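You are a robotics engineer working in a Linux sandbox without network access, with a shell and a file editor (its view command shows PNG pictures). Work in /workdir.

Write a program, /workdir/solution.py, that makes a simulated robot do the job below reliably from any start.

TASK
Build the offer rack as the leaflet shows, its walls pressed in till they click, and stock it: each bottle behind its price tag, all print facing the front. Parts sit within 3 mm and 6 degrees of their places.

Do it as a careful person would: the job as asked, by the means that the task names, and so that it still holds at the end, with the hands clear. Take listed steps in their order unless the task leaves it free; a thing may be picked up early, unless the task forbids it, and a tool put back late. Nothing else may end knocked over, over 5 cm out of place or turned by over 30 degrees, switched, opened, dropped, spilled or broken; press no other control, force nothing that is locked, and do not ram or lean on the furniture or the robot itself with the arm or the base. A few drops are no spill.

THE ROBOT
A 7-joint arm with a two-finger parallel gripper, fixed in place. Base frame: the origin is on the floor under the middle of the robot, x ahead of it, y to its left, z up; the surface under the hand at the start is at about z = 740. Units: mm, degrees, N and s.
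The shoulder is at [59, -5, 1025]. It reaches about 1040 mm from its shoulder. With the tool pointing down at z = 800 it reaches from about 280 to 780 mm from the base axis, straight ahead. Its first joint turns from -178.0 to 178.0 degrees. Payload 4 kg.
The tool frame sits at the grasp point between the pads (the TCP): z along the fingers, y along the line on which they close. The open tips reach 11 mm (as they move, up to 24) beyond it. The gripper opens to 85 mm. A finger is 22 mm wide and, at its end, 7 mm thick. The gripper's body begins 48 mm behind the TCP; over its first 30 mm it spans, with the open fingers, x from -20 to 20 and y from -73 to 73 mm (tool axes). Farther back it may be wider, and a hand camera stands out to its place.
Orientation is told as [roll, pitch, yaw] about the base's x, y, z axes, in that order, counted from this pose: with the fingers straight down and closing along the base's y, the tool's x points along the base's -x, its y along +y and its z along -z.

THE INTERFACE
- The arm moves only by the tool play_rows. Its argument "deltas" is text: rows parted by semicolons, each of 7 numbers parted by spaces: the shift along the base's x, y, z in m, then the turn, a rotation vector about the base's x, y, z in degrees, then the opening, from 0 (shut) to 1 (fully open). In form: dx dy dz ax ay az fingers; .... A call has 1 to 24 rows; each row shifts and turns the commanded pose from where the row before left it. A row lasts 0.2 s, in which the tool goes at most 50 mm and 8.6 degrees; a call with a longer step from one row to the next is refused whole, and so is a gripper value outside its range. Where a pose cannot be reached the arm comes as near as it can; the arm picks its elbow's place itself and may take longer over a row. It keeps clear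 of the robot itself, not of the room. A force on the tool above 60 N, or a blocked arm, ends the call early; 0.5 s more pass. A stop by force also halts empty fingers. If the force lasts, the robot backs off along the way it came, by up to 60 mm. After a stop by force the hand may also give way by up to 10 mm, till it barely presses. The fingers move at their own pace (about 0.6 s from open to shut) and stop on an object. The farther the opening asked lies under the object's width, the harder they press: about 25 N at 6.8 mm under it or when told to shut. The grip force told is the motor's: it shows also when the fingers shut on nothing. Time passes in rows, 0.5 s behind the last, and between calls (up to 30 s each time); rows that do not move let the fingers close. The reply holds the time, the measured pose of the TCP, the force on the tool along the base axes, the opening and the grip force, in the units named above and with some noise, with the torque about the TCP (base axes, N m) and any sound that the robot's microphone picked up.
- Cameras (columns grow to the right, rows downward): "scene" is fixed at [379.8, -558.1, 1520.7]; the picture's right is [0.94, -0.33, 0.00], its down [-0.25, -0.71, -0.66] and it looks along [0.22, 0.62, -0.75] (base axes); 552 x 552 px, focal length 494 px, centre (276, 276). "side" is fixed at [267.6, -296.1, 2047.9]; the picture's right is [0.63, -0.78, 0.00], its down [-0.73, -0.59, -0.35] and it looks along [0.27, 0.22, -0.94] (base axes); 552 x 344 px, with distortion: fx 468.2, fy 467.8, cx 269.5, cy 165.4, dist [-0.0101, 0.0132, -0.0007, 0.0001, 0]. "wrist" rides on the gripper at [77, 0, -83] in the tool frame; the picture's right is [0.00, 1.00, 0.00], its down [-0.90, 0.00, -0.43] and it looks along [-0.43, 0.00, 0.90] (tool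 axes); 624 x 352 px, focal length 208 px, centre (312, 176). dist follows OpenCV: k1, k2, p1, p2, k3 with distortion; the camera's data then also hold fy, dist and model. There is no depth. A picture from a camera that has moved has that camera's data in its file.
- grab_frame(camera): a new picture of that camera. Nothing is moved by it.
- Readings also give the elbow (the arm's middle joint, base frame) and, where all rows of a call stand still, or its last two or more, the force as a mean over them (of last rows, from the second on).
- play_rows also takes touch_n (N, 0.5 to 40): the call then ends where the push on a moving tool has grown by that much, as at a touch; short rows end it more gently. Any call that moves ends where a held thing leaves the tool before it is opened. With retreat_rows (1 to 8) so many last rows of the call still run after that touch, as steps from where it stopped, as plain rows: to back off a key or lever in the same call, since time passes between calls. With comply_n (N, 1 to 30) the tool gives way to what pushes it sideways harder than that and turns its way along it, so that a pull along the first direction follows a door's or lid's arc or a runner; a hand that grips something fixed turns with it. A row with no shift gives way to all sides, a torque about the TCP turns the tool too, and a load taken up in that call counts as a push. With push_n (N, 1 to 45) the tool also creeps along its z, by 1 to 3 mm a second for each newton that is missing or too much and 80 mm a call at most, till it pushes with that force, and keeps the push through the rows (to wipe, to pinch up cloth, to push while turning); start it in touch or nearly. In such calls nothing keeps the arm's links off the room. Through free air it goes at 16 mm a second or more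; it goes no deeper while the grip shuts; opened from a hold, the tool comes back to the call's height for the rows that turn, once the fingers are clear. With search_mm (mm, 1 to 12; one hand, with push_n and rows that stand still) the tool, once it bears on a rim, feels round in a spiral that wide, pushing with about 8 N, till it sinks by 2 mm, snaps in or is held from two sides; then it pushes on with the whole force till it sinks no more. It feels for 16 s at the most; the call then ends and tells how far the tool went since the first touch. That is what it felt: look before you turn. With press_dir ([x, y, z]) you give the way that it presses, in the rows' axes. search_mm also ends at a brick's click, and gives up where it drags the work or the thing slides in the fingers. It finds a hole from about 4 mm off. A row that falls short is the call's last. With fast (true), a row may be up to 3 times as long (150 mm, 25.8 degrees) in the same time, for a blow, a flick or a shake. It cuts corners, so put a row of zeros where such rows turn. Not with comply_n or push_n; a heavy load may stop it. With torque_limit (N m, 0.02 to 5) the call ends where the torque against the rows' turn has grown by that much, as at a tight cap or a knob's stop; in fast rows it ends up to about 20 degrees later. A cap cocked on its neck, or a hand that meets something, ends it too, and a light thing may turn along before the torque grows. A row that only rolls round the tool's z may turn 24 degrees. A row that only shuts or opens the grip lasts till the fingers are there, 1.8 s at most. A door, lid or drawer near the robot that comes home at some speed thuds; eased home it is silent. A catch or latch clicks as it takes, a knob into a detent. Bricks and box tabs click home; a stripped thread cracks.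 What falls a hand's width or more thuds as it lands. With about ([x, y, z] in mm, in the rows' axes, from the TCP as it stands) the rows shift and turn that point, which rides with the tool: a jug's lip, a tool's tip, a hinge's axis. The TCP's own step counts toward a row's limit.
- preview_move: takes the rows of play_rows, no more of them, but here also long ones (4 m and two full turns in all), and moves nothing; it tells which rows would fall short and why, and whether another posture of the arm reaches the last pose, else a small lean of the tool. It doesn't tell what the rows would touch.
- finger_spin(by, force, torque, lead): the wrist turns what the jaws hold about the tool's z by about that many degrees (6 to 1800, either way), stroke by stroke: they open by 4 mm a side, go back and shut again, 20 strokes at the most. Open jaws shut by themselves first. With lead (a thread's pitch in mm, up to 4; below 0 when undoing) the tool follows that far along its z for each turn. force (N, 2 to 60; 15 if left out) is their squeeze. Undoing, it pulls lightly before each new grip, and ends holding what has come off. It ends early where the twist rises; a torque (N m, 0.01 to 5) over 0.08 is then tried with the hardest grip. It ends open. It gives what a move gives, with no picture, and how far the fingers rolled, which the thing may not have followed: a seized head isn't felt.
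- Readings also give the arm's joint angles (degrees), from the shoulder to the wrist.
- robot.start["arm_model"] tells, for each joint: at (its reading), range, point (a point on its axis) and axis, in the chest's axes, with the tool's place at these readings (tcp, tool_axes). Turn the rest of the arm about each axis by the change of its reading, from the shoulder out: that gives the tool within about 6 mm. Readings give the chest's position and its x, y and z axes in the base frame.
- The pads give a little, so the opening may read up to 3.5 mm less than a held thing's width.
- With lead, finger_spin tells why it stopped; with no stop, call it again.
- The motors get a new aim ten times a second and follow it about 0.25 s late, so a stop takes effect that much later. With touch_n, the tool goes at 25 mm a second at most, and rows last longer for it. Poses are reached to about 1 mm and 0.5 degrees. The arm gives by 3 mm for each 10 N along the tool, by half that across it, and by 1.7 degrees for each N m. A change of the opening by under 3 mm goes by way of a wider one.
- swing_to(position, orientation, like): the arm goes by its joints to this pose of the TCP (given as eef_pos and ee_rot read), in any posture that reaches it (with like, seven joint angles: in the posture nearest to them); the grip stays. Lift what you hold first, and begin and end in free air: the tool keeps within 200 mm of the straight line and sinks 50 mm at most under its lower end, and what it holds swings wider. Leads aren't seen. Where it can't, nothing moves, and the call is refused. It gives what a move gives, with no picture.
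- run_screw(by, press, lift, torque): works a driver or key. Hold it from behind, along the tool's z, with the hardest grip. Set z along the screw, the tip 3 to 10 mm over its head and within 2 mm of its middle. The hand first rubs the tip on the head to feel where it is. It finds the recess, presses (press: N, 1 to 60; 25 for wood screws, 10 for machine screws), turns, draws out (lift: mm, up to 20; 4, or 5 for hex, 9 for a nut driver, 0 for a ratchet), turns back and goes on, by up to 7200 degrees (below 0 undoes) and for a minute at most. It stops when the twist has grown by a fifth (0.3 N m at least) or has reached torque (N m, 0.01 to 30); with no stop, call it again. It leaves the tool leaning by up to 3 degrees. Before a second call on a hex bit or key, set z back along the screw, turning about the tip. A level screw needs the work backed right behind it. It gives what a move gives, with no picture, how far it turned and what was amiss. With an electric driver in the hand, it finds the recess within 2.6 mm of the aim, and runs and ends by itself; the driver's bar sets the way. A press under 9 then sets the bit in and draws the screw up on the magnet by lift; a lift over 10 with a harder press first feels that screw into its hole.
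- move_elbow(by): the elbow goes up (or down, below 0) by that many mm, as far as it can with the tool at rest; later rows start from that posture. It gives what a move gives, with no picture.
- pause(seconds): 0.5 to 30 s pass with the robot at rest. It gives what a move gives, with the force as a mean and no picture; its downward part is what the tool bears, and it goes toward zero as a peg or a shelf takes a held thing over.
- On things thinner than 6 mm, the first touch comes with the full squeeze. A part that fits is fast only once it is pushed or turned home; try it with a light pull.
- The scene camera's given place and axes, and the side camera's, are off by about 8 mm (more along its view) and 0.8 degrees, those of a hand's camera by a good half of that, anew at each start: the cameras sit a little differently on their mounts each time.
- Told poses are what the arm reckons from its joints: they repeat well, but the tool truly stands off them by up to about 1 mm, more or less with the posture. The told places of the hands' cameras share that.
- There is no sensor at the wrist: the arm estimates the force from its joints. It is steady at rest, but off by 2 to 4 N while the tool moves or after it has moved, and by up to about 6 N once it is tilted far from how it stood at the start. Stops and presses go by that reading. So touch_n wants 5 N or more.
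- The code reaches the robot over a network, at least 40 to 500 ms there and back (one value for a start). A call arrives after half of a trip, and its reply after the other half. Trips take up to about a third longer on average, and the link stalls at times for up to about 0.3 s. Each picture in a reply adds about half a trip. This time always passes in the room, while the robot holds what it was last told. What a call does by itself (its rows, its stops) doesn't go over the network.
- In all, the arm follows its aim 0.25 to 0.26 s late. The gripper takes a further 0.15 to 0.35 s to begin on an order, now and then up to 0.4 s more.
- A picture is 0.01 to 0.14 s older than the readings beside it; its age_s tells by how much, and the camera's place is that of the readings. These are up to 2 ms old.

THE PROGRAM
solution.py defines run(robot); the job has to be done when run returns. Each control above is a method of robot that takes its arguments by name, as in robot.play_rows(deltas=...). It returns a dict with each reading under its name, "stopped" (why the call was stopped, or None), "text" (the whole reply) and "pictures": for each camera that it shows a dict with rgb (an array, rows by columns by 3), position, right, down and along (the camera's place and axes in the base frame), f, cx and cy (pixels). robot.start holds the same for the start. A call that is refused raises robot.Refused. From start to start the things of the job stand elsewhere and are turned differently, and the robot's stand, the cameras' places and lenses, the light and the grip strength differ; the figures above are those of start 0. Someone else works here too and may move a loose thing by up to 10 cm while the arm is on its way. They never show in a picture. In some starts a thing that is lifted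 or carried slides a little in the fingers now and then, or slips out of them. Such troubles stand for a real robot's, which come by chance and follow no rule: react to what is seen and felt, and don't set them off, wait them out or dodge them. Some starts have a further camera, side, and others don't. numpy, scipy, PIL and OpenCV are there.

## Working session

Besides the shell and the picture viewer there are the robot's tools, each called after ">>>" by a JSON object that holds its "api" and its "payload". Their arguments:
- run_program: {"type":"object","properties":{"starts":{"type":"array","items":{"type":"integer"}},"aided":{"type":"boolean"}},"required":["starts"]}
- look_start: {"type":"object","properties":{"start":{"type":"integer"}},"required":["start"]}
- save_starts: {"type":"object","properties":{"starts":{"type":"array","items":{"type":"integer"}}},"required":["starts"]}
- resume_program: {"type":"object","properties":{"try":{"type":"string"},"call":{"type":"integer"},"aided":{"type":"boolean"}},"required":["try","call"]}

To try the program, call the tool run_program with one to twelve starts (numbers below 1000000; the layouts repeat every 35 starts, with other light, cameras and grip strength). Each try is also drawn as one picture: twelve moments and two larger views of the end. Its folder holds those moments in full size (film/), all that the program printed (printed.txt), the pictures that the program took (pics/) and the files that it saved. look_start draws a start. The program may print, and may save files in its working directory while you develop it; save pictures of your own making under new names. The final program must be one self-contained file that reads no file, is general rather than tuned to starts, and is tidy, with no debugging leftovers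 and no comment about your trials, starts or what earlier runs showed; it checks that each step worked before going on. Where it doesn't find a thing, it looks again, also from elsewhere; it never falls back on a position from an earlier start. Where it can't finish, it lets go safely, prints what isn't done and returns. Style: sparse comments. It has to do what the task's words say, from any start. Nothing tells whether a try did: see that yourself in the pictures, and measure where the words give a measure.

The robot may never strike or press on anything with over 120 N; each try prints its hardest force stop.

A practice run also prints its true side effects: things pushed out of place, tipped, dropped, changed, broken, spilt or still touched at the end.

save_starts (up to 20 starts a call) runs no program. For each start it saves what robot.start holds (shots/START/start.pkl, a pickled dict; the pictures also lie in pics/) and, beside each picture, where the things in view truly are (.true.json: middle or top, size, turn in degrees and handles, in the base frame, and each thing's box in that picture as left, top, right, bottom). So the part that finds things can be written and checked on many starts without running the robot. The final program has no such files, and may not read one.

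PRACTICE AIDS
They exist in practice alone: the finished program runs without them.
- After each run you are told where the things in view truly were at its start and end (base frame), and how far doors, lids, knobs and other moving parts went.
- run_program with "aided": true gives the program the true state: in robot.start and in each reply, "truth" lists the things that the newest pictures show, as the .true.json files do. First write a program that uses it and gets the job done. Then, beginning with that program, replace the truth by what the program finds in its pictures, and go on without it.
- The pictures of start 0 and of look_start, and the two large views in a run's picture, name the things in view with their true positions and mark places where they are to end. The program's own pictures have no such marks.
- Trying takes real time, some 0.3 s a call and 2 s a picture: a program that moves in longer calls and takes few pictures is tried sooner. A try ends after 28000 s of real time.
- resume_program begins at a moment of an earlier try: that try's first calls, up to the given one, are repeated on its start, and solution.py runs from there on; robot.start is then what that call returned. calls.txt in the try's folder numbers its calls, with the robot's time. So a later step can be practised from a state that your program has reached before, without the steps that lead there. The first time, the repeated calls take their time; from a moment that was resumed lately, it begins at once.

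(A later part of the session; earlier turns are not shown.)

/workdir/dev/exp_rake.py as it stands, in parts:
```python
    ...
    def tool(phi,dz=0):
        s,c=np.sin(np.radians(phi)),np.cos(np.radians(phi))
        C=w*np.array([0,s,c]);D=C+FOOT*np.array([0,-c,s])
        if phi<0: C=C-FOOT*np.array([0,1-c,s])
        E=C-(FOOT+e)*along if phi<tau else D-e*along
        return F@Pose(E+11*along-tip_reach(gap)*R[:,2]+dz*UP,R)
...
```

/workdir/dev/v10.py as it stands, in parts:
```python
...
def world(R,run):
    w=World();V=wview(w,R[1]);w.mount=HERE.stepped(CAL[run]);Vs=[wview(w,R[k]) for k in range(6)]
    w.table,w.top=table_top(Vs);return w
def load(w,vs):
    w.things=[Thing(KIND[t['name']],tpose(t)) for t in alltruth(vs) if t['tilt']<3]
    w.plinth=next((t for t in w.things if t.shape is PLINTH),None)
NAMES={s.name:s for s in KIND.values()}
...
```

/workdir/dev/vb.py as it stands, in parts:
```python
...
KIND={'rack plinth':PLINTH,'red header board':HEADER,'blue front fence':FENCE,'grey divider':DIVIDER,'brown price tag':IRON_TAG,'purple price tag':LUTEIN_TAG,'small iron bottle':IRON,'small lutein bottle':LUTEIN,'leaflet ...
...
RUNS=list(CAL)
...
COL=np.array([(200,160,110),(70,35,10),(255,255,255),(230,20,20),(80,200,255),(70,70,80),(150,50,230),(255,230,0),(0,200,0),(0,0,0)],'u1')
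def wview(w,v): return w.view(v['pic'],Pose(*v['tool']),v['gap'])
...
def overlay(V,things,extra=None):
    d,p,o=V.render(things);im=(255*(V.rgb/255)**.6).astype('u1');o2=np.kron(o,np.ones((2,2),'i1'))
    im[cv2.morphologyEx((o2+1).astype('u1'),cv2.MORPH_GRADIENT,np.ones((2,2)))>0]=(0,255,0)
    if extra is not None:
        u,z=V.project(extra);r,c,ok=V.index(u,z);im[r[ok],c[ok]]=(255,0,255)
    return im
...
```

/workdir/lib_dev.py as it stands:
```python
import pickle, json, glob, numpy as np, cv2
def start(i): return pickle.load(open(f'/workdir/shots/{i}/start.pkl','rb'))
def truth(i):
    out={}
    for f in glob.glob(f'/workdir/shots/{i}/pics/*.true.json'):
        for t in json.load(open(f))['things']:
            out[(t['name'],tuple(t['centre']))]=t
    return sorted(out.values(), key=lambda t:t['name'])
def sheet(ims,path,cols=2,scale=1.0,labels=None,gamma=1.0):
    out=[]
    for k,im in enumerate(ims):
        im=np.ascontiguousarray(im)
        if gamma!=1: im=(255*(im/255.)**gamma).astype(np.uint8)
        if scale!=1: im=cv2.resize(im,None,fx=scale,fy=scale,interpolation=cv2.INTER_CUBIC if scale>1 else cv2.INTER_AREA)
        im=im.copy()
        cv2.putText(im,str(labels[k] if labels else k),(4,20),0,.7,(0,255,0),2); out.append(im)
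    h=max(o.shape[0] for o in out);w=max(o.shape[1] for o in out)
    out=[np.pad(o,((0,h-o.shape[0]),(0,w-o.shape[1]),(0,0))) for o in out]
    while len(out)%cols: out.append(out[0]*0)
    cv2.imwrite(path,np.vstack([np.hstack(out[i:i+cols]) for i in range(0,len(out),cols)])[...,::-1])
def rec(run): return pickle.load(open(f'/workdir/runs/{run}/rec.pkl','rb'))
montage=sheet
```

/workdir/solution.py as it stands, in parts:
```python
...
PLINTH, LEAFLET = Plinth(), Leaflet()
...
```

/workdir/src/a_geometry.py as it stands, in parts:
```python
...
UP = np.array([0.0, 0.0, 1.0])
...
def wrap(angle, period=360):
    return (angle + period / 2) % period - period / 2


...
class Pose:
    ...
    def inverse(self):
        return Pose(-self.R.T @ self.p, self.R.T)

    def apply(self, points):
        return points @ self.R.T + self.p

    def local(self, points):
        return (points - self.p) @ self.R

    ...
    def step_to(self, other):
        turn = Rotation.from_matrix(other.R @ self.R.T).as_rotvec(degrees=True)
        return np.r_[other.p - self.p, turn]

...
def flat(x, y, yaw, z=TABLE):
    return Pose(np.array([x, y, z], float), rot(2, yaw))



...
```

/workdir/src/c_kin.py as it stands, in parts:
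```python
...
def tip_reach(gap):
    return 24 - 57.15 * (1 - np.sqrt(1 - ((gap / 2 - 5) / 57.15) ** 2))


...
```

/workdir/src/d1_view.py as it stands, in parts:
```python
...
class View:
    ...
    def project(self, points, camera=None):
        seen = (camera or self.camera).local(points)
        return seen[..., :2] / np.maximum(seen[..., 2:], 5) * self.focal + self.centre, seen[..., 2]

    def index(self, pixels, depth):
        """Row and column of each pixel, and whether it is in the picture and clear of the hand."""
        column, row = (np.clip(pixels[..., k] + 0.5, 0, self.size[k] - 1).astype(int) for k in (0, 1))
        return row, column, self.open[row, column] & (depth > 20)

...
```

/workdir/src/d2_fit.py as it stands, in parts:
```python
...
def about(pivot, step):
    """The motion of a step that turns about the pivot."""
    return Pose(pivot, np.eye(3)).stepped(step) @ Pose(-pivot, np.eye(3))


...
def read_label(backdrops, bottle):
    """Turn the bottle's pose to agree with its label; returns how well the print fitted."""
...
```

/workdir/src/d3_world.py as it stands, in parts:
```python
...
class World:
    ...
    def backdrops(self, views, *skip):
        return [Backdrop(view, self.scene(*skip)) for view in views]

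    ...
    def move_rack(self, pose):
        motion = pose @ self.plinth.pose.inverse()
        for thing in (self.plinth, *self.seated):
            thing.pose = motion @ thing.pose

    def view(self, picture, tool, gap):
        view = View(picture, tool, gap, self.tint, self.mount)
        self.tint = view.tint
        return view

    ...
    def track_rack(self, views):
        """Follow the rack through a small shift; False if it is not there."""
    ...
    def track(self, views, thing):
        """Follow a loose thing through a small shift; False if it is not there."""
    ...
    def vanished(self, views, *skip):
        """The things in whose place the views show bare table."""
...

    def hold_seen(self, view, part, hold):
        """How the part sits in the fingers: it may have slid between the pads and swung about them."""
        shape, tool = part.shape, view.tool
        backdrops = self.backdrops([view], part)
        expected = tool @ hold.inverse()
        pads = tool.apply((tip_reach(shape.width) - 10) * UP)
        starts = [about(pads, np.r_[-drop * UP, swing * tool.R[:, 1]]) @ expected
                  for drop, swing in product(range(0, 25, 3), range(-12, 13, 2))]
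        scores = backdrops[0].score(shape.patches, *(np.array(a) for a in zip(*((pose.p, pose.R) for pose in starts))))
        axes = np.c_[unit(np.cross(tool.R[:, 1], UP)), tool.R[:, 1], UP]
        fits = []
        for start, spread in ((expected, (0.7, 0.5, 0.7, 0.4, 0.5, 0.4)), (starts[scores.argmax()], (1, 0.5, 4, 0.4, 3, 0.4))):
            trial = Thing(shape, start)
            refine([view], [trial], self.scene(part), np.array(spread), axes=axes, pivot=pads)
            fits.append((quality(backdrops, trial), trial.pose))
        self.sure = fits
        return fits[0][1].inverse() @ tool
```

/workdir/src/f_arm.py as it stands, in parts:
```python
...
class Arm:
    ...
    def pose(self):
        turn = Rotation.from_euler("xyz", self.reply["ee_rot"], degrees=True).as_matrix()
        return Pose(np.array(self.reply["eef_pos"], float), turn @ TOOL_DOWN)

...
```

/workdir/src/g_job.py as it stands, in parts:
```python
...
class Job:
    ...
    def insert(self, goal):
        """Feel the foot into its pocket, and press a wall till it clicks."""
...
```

View /tmp/a.png

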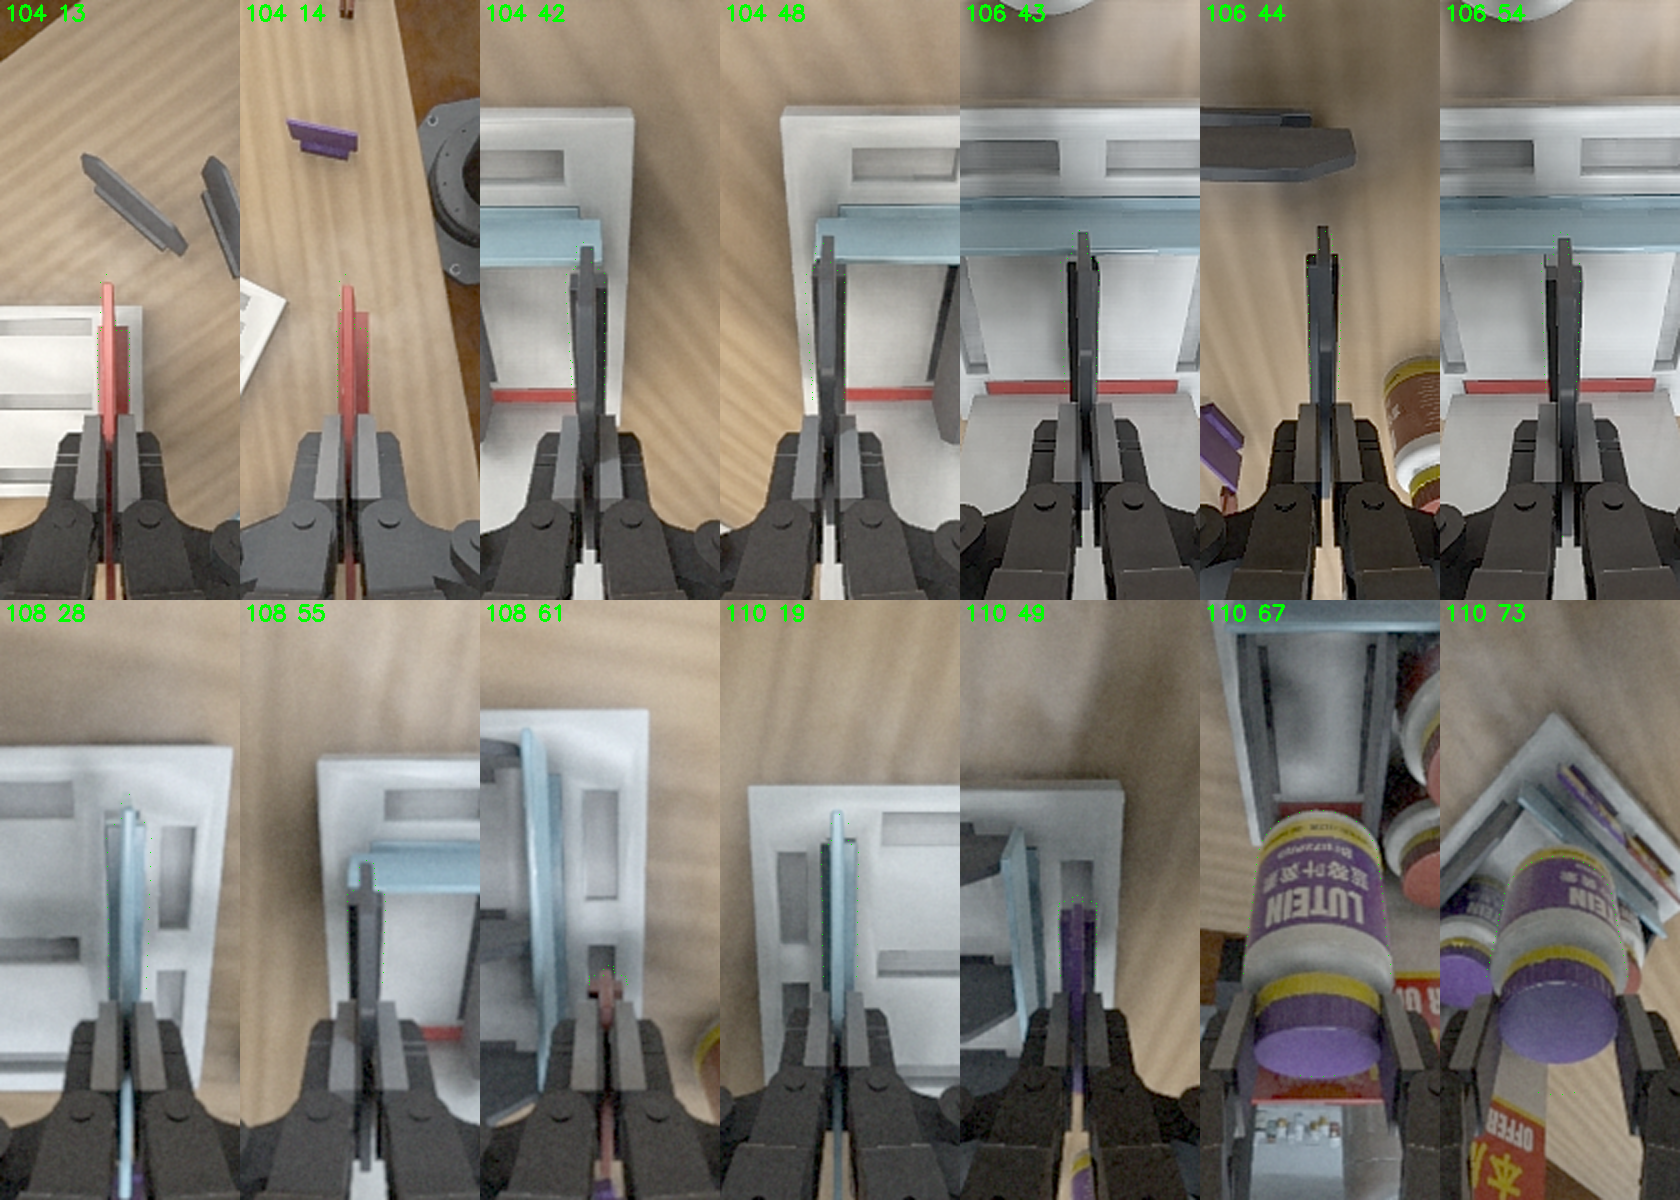

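```bash
cd /workdir && cat > dev/v11.py <<'E'
from v10 import *
def cover(view,shape,pose,gain,k=4):
    px=[view.project(pose.apply(s.corners))[0] for s in shape.solids]
    mask=np.zeros((352*2,120*k),np.uint8)
    for p in px:
        q=((p-(252,0)+.5)*(k,2)-.5)*16
        cv2.fillConvexPoly(mask,cv2.convexHull(q.round().astype(np.int32)),1,shift=4)
    return cv2.mean(gain,mask)[0]*cv2.countNonZero(mask)/(2*k)
out=[]
for run in RUNS[int(sys.argv[1])::2]:
    R=rec(run);w=world(R,run)
    for k,v in enumerate(R):
        if not v['part'] or 'bottle' in v['part']: continue
        shape=NAMES[v['part']];hold=Pose(*v['hold']);V=wview(w,v);tool=V.tool;exp=tool@hold.inverse();mid=exp.apply(shape.height/2*UP)
        c=[t for t in v['truth'] if KIND.get(t['name']) is shape];t=min(c,key=lambda t:np.linalg.norm(t['centre']-mid))
        pads=tool.apply((tip_reach(shape.width)-10)*UP)
        gain=cv2.resize(((V.odds[shape.colour]-.5)*V.open)[:,252:372].astype('f4'),None,fx=4,fy=2)
        res=[]
        for drop,swing,y in product((0,5,10,15),np.arange(-8,8.1,1.)*min(1,70/shape.height),(-.8,0,.8)):
            p=about(pads,np.r_[-drop*UP+y*tool.R[:,1],swing*tool.R[:,1]])@exp
            res.append((cover(V,shape,p,gain)-drop*.5-abs(swing)*.5,drop,swing,p))
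        s,drop,swing,p=max(res,key=lambda r:r[0]);s0=max(r[0] for r in res if r[1]==0 and abs(r[2])<1e-6)
        dt=(t['centre']-mid)@exp.R
        out.append((run[-3:],k,shape.name[:5],dt[0],dt[2],t['tilt'],s-s0,exp.local(p.p)[0],drop,swing))
pickle.dump(out,open(f'/tmp/h{sys.argv[1]}.pkl','wb'))
E
cd dev; export OMP_NUM_THREADS=1; (python3 v11.py 0 & python3 v11.py 1; wait); python3 - <<'E'
import pickle,numpy as np
o=sum((pickle.load(open(f'/tmp/h{k}.pkl','rb')) for k in (0,1)),[])
bad=[r for r in o if abs(r[4])>2.4 or r[5]>1];good=[r for r in o if r not in bad]
for r in bad: print(*[round(x,1) if isinstance(x,float) else x for x in r])
for n in sorted({r[2] for r in good}):
    g=np.array([r[3:] for r in good if r[2]==n]);print(n,len(g),'gain',np.percentile(g[:,3],[50,90,100]).round(),'footx err',np.percentile(abs(g[:,4]-g[:,0]),[50,90,100]).round(1),'drop',np.percentile(g[:,5],[50,90,100]))
E
```

```text
107 19 front 0.7 -2.7 4 3.2 -1.8 0 3.0
104 13 heade -1.2 -8.0 1 17.0 -2.3 10 0.7
104 14 heade -4.6 0.5 5 27.1 -9.5 0 3.0
104 48 divid 2.1 -10.9 3 38.4 6.2 10 -8.0
106 43 divid 7.2 -14.9 6 14.1 6.2 5 -8.0
106 44 divid -1.0 -3.9 4 18.4 5.2 10 -5.0
106 60 divid 0.2 -3.2 0 1.9 -2.3 5 -3.0
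108 28 front 0.4 -11.7 1 14.9 1.1 5 -2.0
108 55 divid 1.1 -3.1 3 25.5 -5.2 5 -7.0
t19 21 front 0.8 -5.6 0 29.6 5.0 0 -8.0
divid 38 gain [16. 35. 44.] footx err [5.2 6.5 7.8] drop [ 5.  5. 10.]
front 11 gain [ 7. 20. 28.] footx err [0.7 2.3 2.3] drop [0. 5. 5.]
heade 15 gain [ 3. 10. 13.] footx err [1.4 2.1 3. ] drop [0. 3. 5.]
iron  10 gain [16. 24. 31.] footx err [2.5 3.9 4.8] drop [0.  0.5 5. ]
lutei 10 gain [ 3. 14. 30.] footx err [1.1 1.8 2.6] drop [0.  0.5 5. ]
```

```bash
cd /workdir && python3 - <<'E'
p='src/d3_world.py';s=open(p).read()
s=s[:s.index("\n    def hold_seen")];open(p,'w').write(s)
E
cat > dev/v12.py <<'E'
from v10 import *
rng=np.random.default_rng(1);out=[]
def jitter(w,s=1.):
    for t in w.things: t.pose=t.pose@flat(*rng.normal(size=2)*s,rng.normal()*s*(.3 if t.shape in(LEAFLET,PLINTH) else 1),0)
for run in RUNS[int(sys.argv[1])::2]:
    R=rec(run);w=world(R,run)
    for k,v in enumerate(R):
        if not v['part'] or R[k-1]['part'] or k+2>=len(R) or R[k+1]['part']: continue
        shape=NAMES[v['part']];hold=Pose(*v['hold'])
        for what,ks,ref in (('pre',(k-3,k-2),k-1),('hover',(k-3,k-2,k-1),k-1),('post',(k+1,k+2),k)):
            vs=[R[i] for i in ks];load(w,vs);Vs=[wview(w,x) for x in vs]
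            at=(Pose(*R[ref]['tool'])@hold.inverse()).p
            th=min((t for t in w.things if t.shape is shape),key=lambda t:np.hypot(*(t.pose.p-at)[:2]),default=None)
            if th is None or np.hypot(*(th.pose.p-at)[:2])>40: continue
            true=th.pose;pl=w.plinth and w.plinth.pose
            rack=[t for t in w.things if t.pose.p[2]>745]
            for t in w.things:
                if t not in rack and t is not w.plinth: t.pose=t.pose@flat(*rng.normal(size=2),rng.normal()*.5,0)
            for t in rack: t.place=pl.inverse()@t.pose
            if what=='post':
                if th not in rack: continue
                w.move_rack(pl@flat(*rng.normal(size=2)*2,rng.normal(),0));w.track_rack(Vs);e=pl.step_to(w.plinth.pose)
                out.append((run[-3:],k,'rack',shape.name,np.hypot(*e[:2]),e[5],w.sure,0,0,0))
            th.pose=th.pose@flat(*rng.normal(size=2)*2,rng.normal()*3+(rng.uniform(0,360) if 'bottle' in shape.name else 180*rng.integers(2)),0)
            ok=w.track(Vs,th);sure=w.sure;lab=read_label(w.backdrops(Vs,th),th) if 'bottle' in shape.name else 0
            e=true.step_to(th.pose) if what!='post' else (pl.inverse()@true).step_to(w.plinth.pose.inverse()@th.pose)
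            gone=w.vanished(Vs,th)
            out.append((run[-3:],k,what,shape.name,np.hypot(*e[:2]),wrap(e[5],shape.period),max(sure),np.ptp(sure),lab,len(gone)))
pickle.dump(out,open(f'/tmp/h{sys.argv[1]}.pkl','wb'))
E
cat > dev/v12s.py <<'E'
import pickle,numpy as np
np.set_printoptions(suppress=True,precision=2)
o=sum((pickle.load(open(f'/tmp/h{k}.pkl','rb')) for k in (0,1)),[])
for key in sorted({r[2:4] for r in o}):
    g=np.array([r[4:] for r in o if r[2:4]==key]);P=lambda c,q:np.percentile(abs(g[:,c]),q)
    print(key[0],key[1][:10],len(g),'xy',P(0,[50,100]),'yaw',P(1,[50,100]),'q',P(2,[0,50]),'flip',P(3,[0,50]) if g[:,3].any() else '','lab',P(4,[0,20,50]) if g[:,4].any() else '','gone',g[:,5].sum())
for r in o:
    if r[4]>2.2 or abs(r[5])>4: print(*[round(x,2) if isinstance(x,float) else x for x in r])
E
cd dev; export OMP_NUM_THREADS=1; time (python3 v12.py 0 & python3 v12.py 1; wait); python3 v12s.py
```

```text
hover divider 41 xy [1.15 2.19] yaw [0.27 0.58] q [0.62 0.74] flip  lab  gone 0.0
hover front fenc 14 xy [1.15 3.86] yaw [0.35 0.81] q [0.6 0.7] flip  lab  gone 0.0
hover header boa 9 xy [1.01 1.83] yaw [0.12 0.48] q [0.55 0.67] flip [0.16 0.19] lab  gone 0.0
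hover iron bottl 22 xy [1.21 2.75] yaw [0.53 2.41] q [0.6  0.69] flip  lab [0.57 0.69 0.78] gone 0.0
hover iron price 10 xy [0.93 1.85] yaw [0.24 0.6 ] q [0.67 0.7 ] flip [0.13 0.15] lab  gone 0.0
hover lutein bot 18 xy [1.21 2.42] yaw [0.42 1.24] q [0.69 0.75] flip  lab [0.57 0.59 0.67] gone 0.0
hover lutein pri 10 xy [1.14 1.65] yaw [0.21 0.52] q [0.66 0.71] flip [0.08 0.13] lab  gone 0.0
post divider 36 xy [0.69 3.95] yaw [0.19 0.67] q [0.4  0.56] flip  lab  gone 0.0
post front fenc 13 xy [0.93 1.63] yaw [0.35 1.11] q [0.69 0.78] flip  lab  gone 0.0
post header boa 15 xy [0.51 1.15] yaw [0.08 0.25] q [0.62 0.69] flip [0.23 0.28] lab  gone 0.0
post iron bottl 18 xy [2.7  5.81] yaw [ 39.62 155.25] q [0.02 0.28] flip  lab [0.37 0.42 0.51] gone 0.0
post iron price 10 xy [2.95 6.59] yaw [175.18 179.59] q [0.19 0.25] flip [0.01 0.08] lab  gone 0.0
post lutein bot 18 xy [1.59 4.81] yaw [  3.11 142.47] q [0.01 0.35] flip  lab [0.23 0.4  0.56] gone 0.0
post lutein pri 10 xy [1.68 4.1 ] yaw [173.87 179.25] q [0.2  0.34] flip [0.   0.05] lab  gone 0.0
pre divider 41 xy [1.12 2.13] yaw [0.31 0.94] q [0.62 0.75] flip  lab  gone 0.0
pre front fenc 14 xy [1.65 6.62] yaw [0.49 1.03] q [0.33 0.71] flip  lab  gone 0.0
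pre header boa 9 xy [0.91 1.88] yaw [0.25 0.53] q [0.5  0.63] flip [0.19 0.23] lab  gone 0.0
pre iron bottl 22 xy [1.12 2.58] yaw [0.5  1.53] q [0.64 0.68] flip  lab [0.58 0.74 0.82] gone 0.0
pre iron price 10 xy [0.81 1.96] yaw [0.32 0.86] q [0.64 0.68] flip [0.16 0.19] lab  gone 0.0
pre lutein bot 18 xy [1.01 2.03] yaw [ 0.43 34.87] q [0.65 0.73] flip  lab [0.49 0.62 0.75] gone 0.0
pre lutein pri 10 xy [1.08 1.69] yaw [0.56 0.81] q [0.62 0.68] flip [0.09 0.15] lab  gone 0.0
rack divider 36 xy [0.86 1.87] yaw [0.19 0.4 ] q [0.44 0.69] flip  lab  gone 0.0
rack front fenc 13 xy [1.05 1.95] yaw [0.26 0.53] q [0.73 0.76] flip  lab  gone 0.0
rack header boa 15 xy [0.8  1.98] yaw [0.16 0.38] q [0.76 0.82] flip  lab  gone 0.0
rack iron bottl 18 xy [1.03 1.9 ] yaw [0.19 0.42] q [0.45 0.55] flip  lab  gone 0.0
rack iron price 10 xy [1.07 1.66] yaw [0.16 0.41] q [0.56 0.62] flip  lab  gone 0.0
rack lutein bot 18 xy [1.05 1.79] yaw [0.16 0.4 ] q [0.44 0.53] flip  lab  gone 0.0
rack lutein pri 10 xy [1.07 1.58] yaw [0.22 0.39] q [0.46 0.61] flip  lab  gone 0.0
101 43 post iron price tag 3.6 -5.65 0.25 0.11 0 0
101 49 post lutein price tag 1.15 -171.81 0.35 0.1 0 0
101 55 post iron bottle 3.7 -49.03 0.17 0.0 0.46 0
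101 61 post iron bottle 2.55 -144.95 0.29 0.0 0.45 0
101 67 post lutein bottle 4.04 -67.89 0.2 0.0 0.35 0
103 19 pre front fence 2.63 0.51 0.65 0.0 0 0
103 43 post iron price tag 1.11 179.59 0.21 0.06 0 0
103 49 post lutein price tag 4.1 -178.61 0.23 0.04 0 0
103 55 post iron bottle 3.42 6.48 0.2 0.0 0.58 0
103 61 post iron bottle 4.43 57.28 0.28 0.0 0.45 0
103 82 hover lutein bottle 2.42 -0.08 0.73 0.0 0.57 0
107 19 pre front fence 2.9 -0.66 0.71 0.0 0 0
107 19 hover front fence 2.57 -0.32 0.72 0.0 0 0
109 49 post lutein price tag 0.5 179.25 0.71 0.0 0 0
109 60 post iron bottle 3.52 -155.25 0.27 0.0 0.37 0
109 66 post lutein bottle 3.49 33.11 0.1 0.0 0.37 0
109 71 post lutein bottle 1.95 66.06 0.21 0.0 0.23 0
111 43 post iron price tag 0.79 -176.92 0.23 0.06 0 0
111 49 post lutein price tag 2.95 176.51 0.36 0.05 0 0
111 61 post iron bottle 2.42 -2.42 0.35 0.0 0.6 0
111 67 post lutein bottle 4.81 -3.78 0.16 0.0 0.45 0
rt0 19 pre front fence 6.62 -0.11 0.62 0.0 0 0
rt0 43 post iron price tag 3.17 -173.8 0.22 0.09 0 0
rt0 49 post lutein price tag 1.52 175.93 0.33 0.03 0 0
rt0 92 pre iron bottle 2.26 -1.08 0.65 0.0 0.83 0
102 19 pre front fence 2.71 -1.03 0.33 0.0 0 0
102 43 post iron price tag 2.75 -177.2 0.27 0.1 0 0
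102 49 post lutein price tag 3.55 2.34 0.24 0.04 0 0
102 55 post iron bottle 4.43 -98.42 -0.02 0.0 0.5 0
102 61 post iron bottle 1.06 -59.53 0.21 0.0 0.53 0
102 67 post lutein bottle 2.56 -8.83 0.01 0.0 0.39 0
102 73 pre lutein bottle 0.86 -34.87 0.72 0.0 0.49 0
102 73 post lutein bottle 3.03 -7.43 0.34 0.0 0.56 0
104 54 post iron price tag 4.65 -2.72 0.28 0.15 0 0
108 28 hover front fence 3.86 0.28 0.68 0.0 0 0
108 61 post iron price tag 6.59 177.09 0.19 0.09 0 0
108 67 post lutein price tag 2.47 178.92 0.2 0.07 0 0
108 79 post iron bottle 3.26 32.2 0.32 0.0 0.41 0
110 55 post iron bottle 3.16 150.38 0.1 0.0 0.51 0
110 61 pre iron bottle 2.58 -0.53 0.66 0.0 0.74 0
110 61 hover iron bottle 2.75 -0.5 0.64 0.0 0.64 0
110 61 post iron bottle 5.81 -55.36 0.3 0.0 0.4 0
112 25 post divider 3.95 0.34 0.49 0.0 0 0
112 37 post divider 3.1 0.44 0.55 0.0 0 0
112 43 post iron price tag 3.16 -176.56 0.32 0.01 0 0
112 55 post iron bottle 2.69 -34.97 0.36 0.0 0.48 0
112 61 post iron bottle 2.71 -44.27 0.24 0.0 0.4 0
112 67 post lutein bottle 2.14 81.06 -0.07 0.0 0.49 0
112 72 post lutein bottle 1.11 142.47 0.37 0.0 0.4 0
t19 21 pre front fence 2.26 0.39 0.71 0.0 0 0
t19 21 hover front fence 2.35 0.35 0.73 0.0 0 0
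real	0m30.556s
user	0m58.019s
sys	0m1.109s
```

```bash
cd /workdir && rm -f /tmp/a.png && cat > dev/p2.py <<'E'
from v10 import *
ims=[];L=[]
for run,ks in (('010_start101',(44,45,56,57,62,63,68,69,74,75)),('009_start0',(16,17))):
    R=rec(run);w=world(R,run)
    for k in ks:
        load(w,[R[k]]);V=wview(w,R[k]);ims.append(overlay(V,w.things));L.append(k)
montage(ims,'/tmp/a.png',3,1,labels=L)
E
cd dev && python3 p2.py; python3 - <<'E'
import sys;sys.path.insert(0,'/workdir')
from lib_dev import *
print([(i,round(np.hypot(*t['centre'][:2])),round((t['yaw']+90-np.degrees(np.arctan2(t['centre'][1],t['centre'][0]))+180)%360-180)) for i in range(35) for t in truth(i) if t['name']=='rack plinth'])
E
```

```text
[(0, 505, -14), (1, 713, 59), (2, 631, 136), (3, 620, 72), (4, 659, 171), (5, 504, 177), (6, 696, -63), (7, 688, -150), (8, 534, 70), (9, 641, 65), (10, 675, -121), (11, 518, -57), (12, 604, 15), (13, 576, -55), (14, 615, 60), (15, 661, 73), (16, 773, -28), (17, 437, 173), (18, 685, -52), (19, 745, -95), (20, 737, -19), (21, 545, 53), (22, 595, -112), (23, 575, 160), (24, 659, 79), (25, 616, -54), (26, 687, -9), (27, 435, 36), (28, 729, -109), (29, 655, 139), (30, 649, 177), (31, 526, 173), (32, 639, -114), (33, 473, -27), (34, 622, 24)]
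```

View /tmp/a.png

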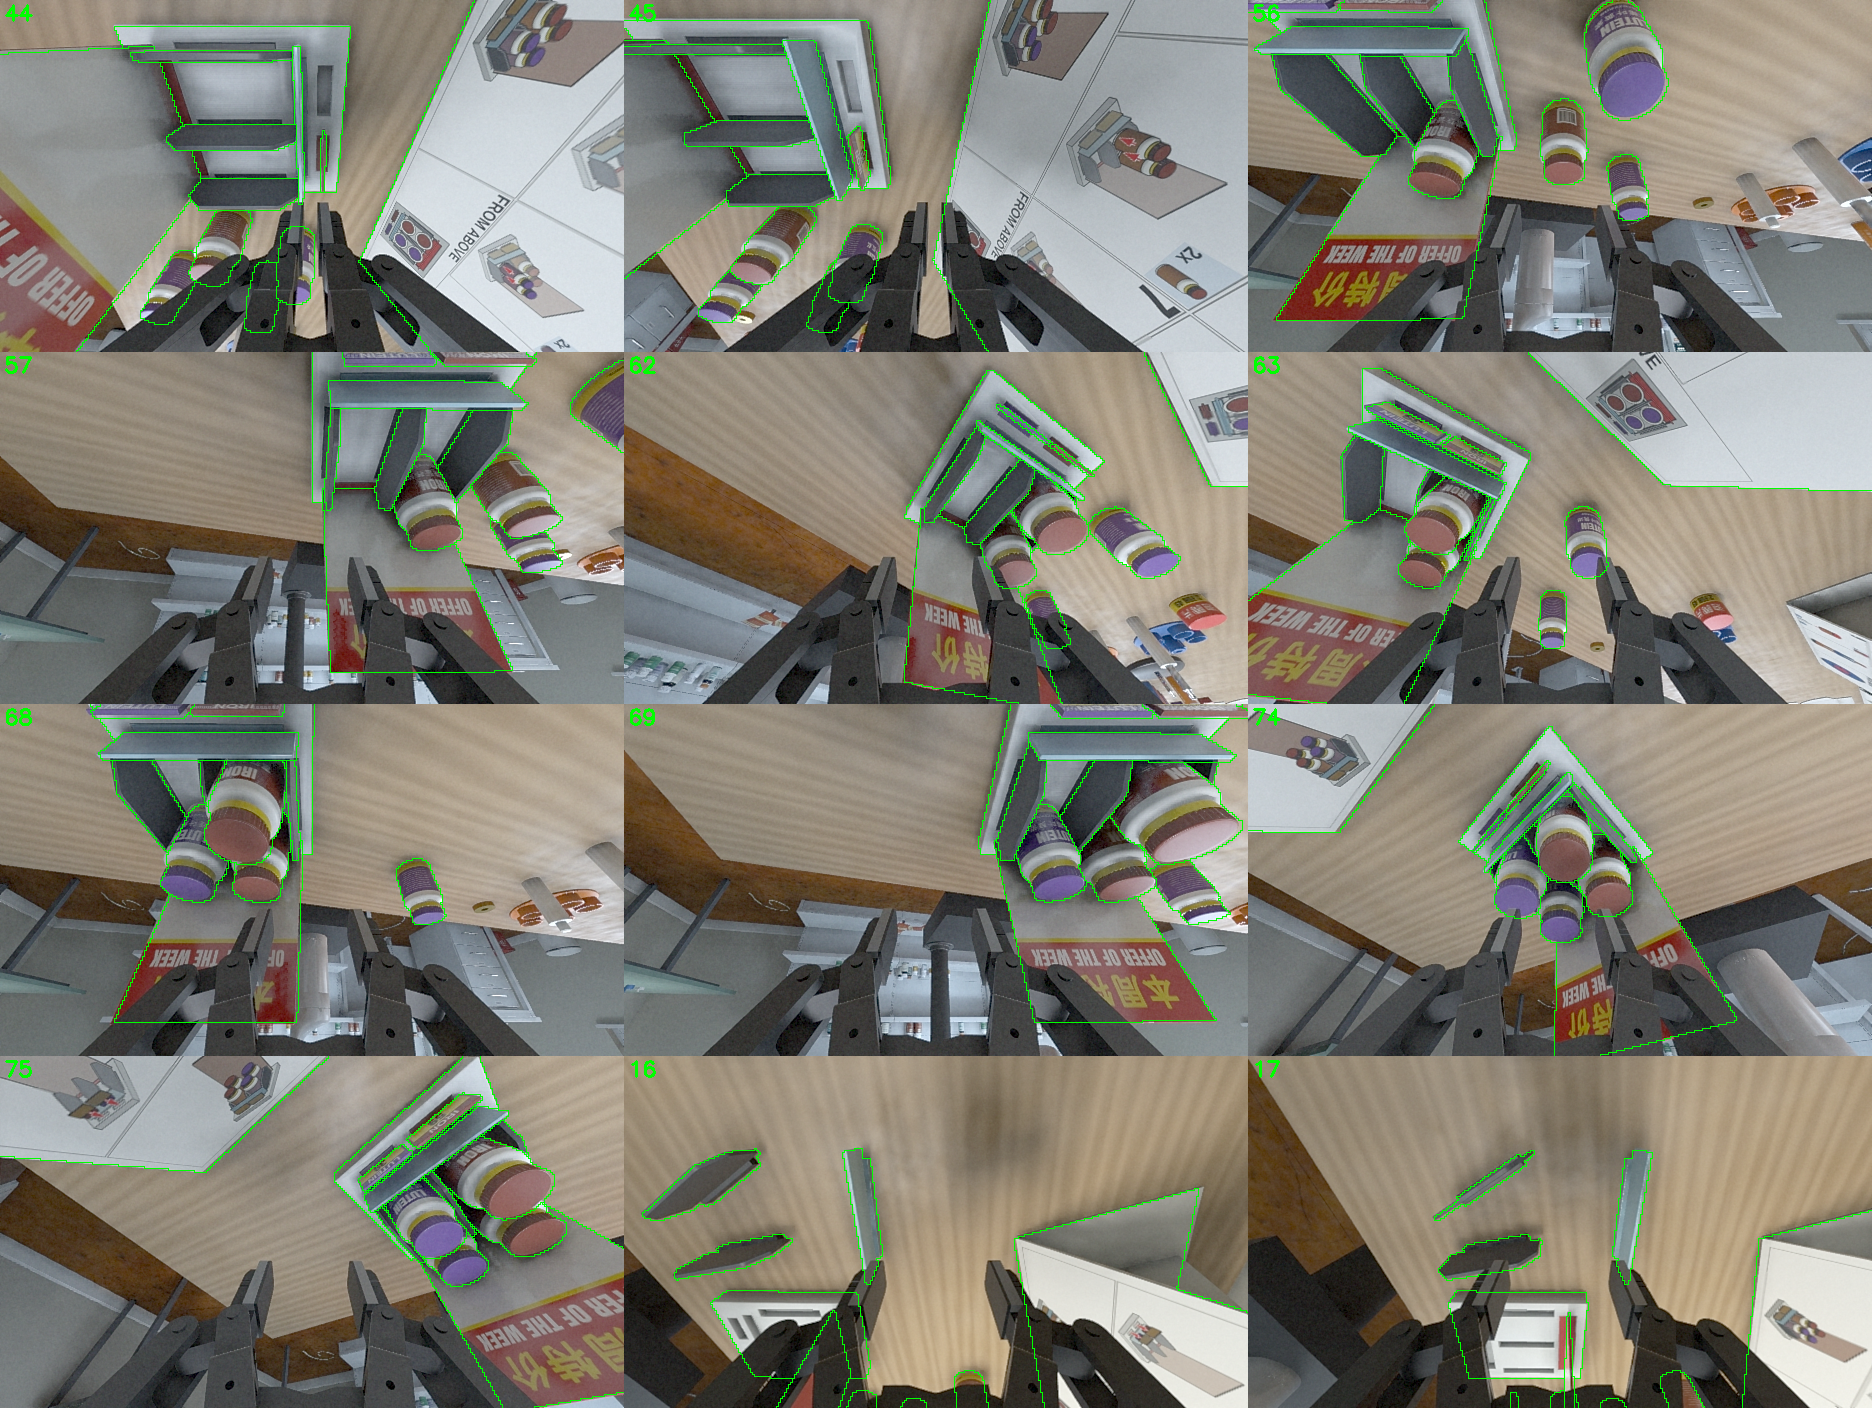

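```bash
cd /workdir && rm -f /tmp/a.png && cat > dev/p2.py <<'E'
from v10 import *
ims=[];L=[]
for run,ks in (('010_start101',(45,56,68)),('010_start102',(56,68,74)),('010_start112',(44,56,68))):
    R=rec(run);w=world(R,run)
    for k in ks:
        load(w,[R[k]]);V=wview(w,R[k])
        a=(255*(V.rgb/255)**.6).astype('u1');b=COL[V.odds.argmax(0)]
        c=int(np.clip(V.project(w.plinth.middle)[0][0],150,474))
        ims.append(np.hstack([a[:,c-150:c+150],b[:,c-150:c+150]]));L.append(k)
montage(ims,'/tmp/a.png',3,1,labels=L)
E
cd dev && python3 p2.py
```

```text
(no output)
```

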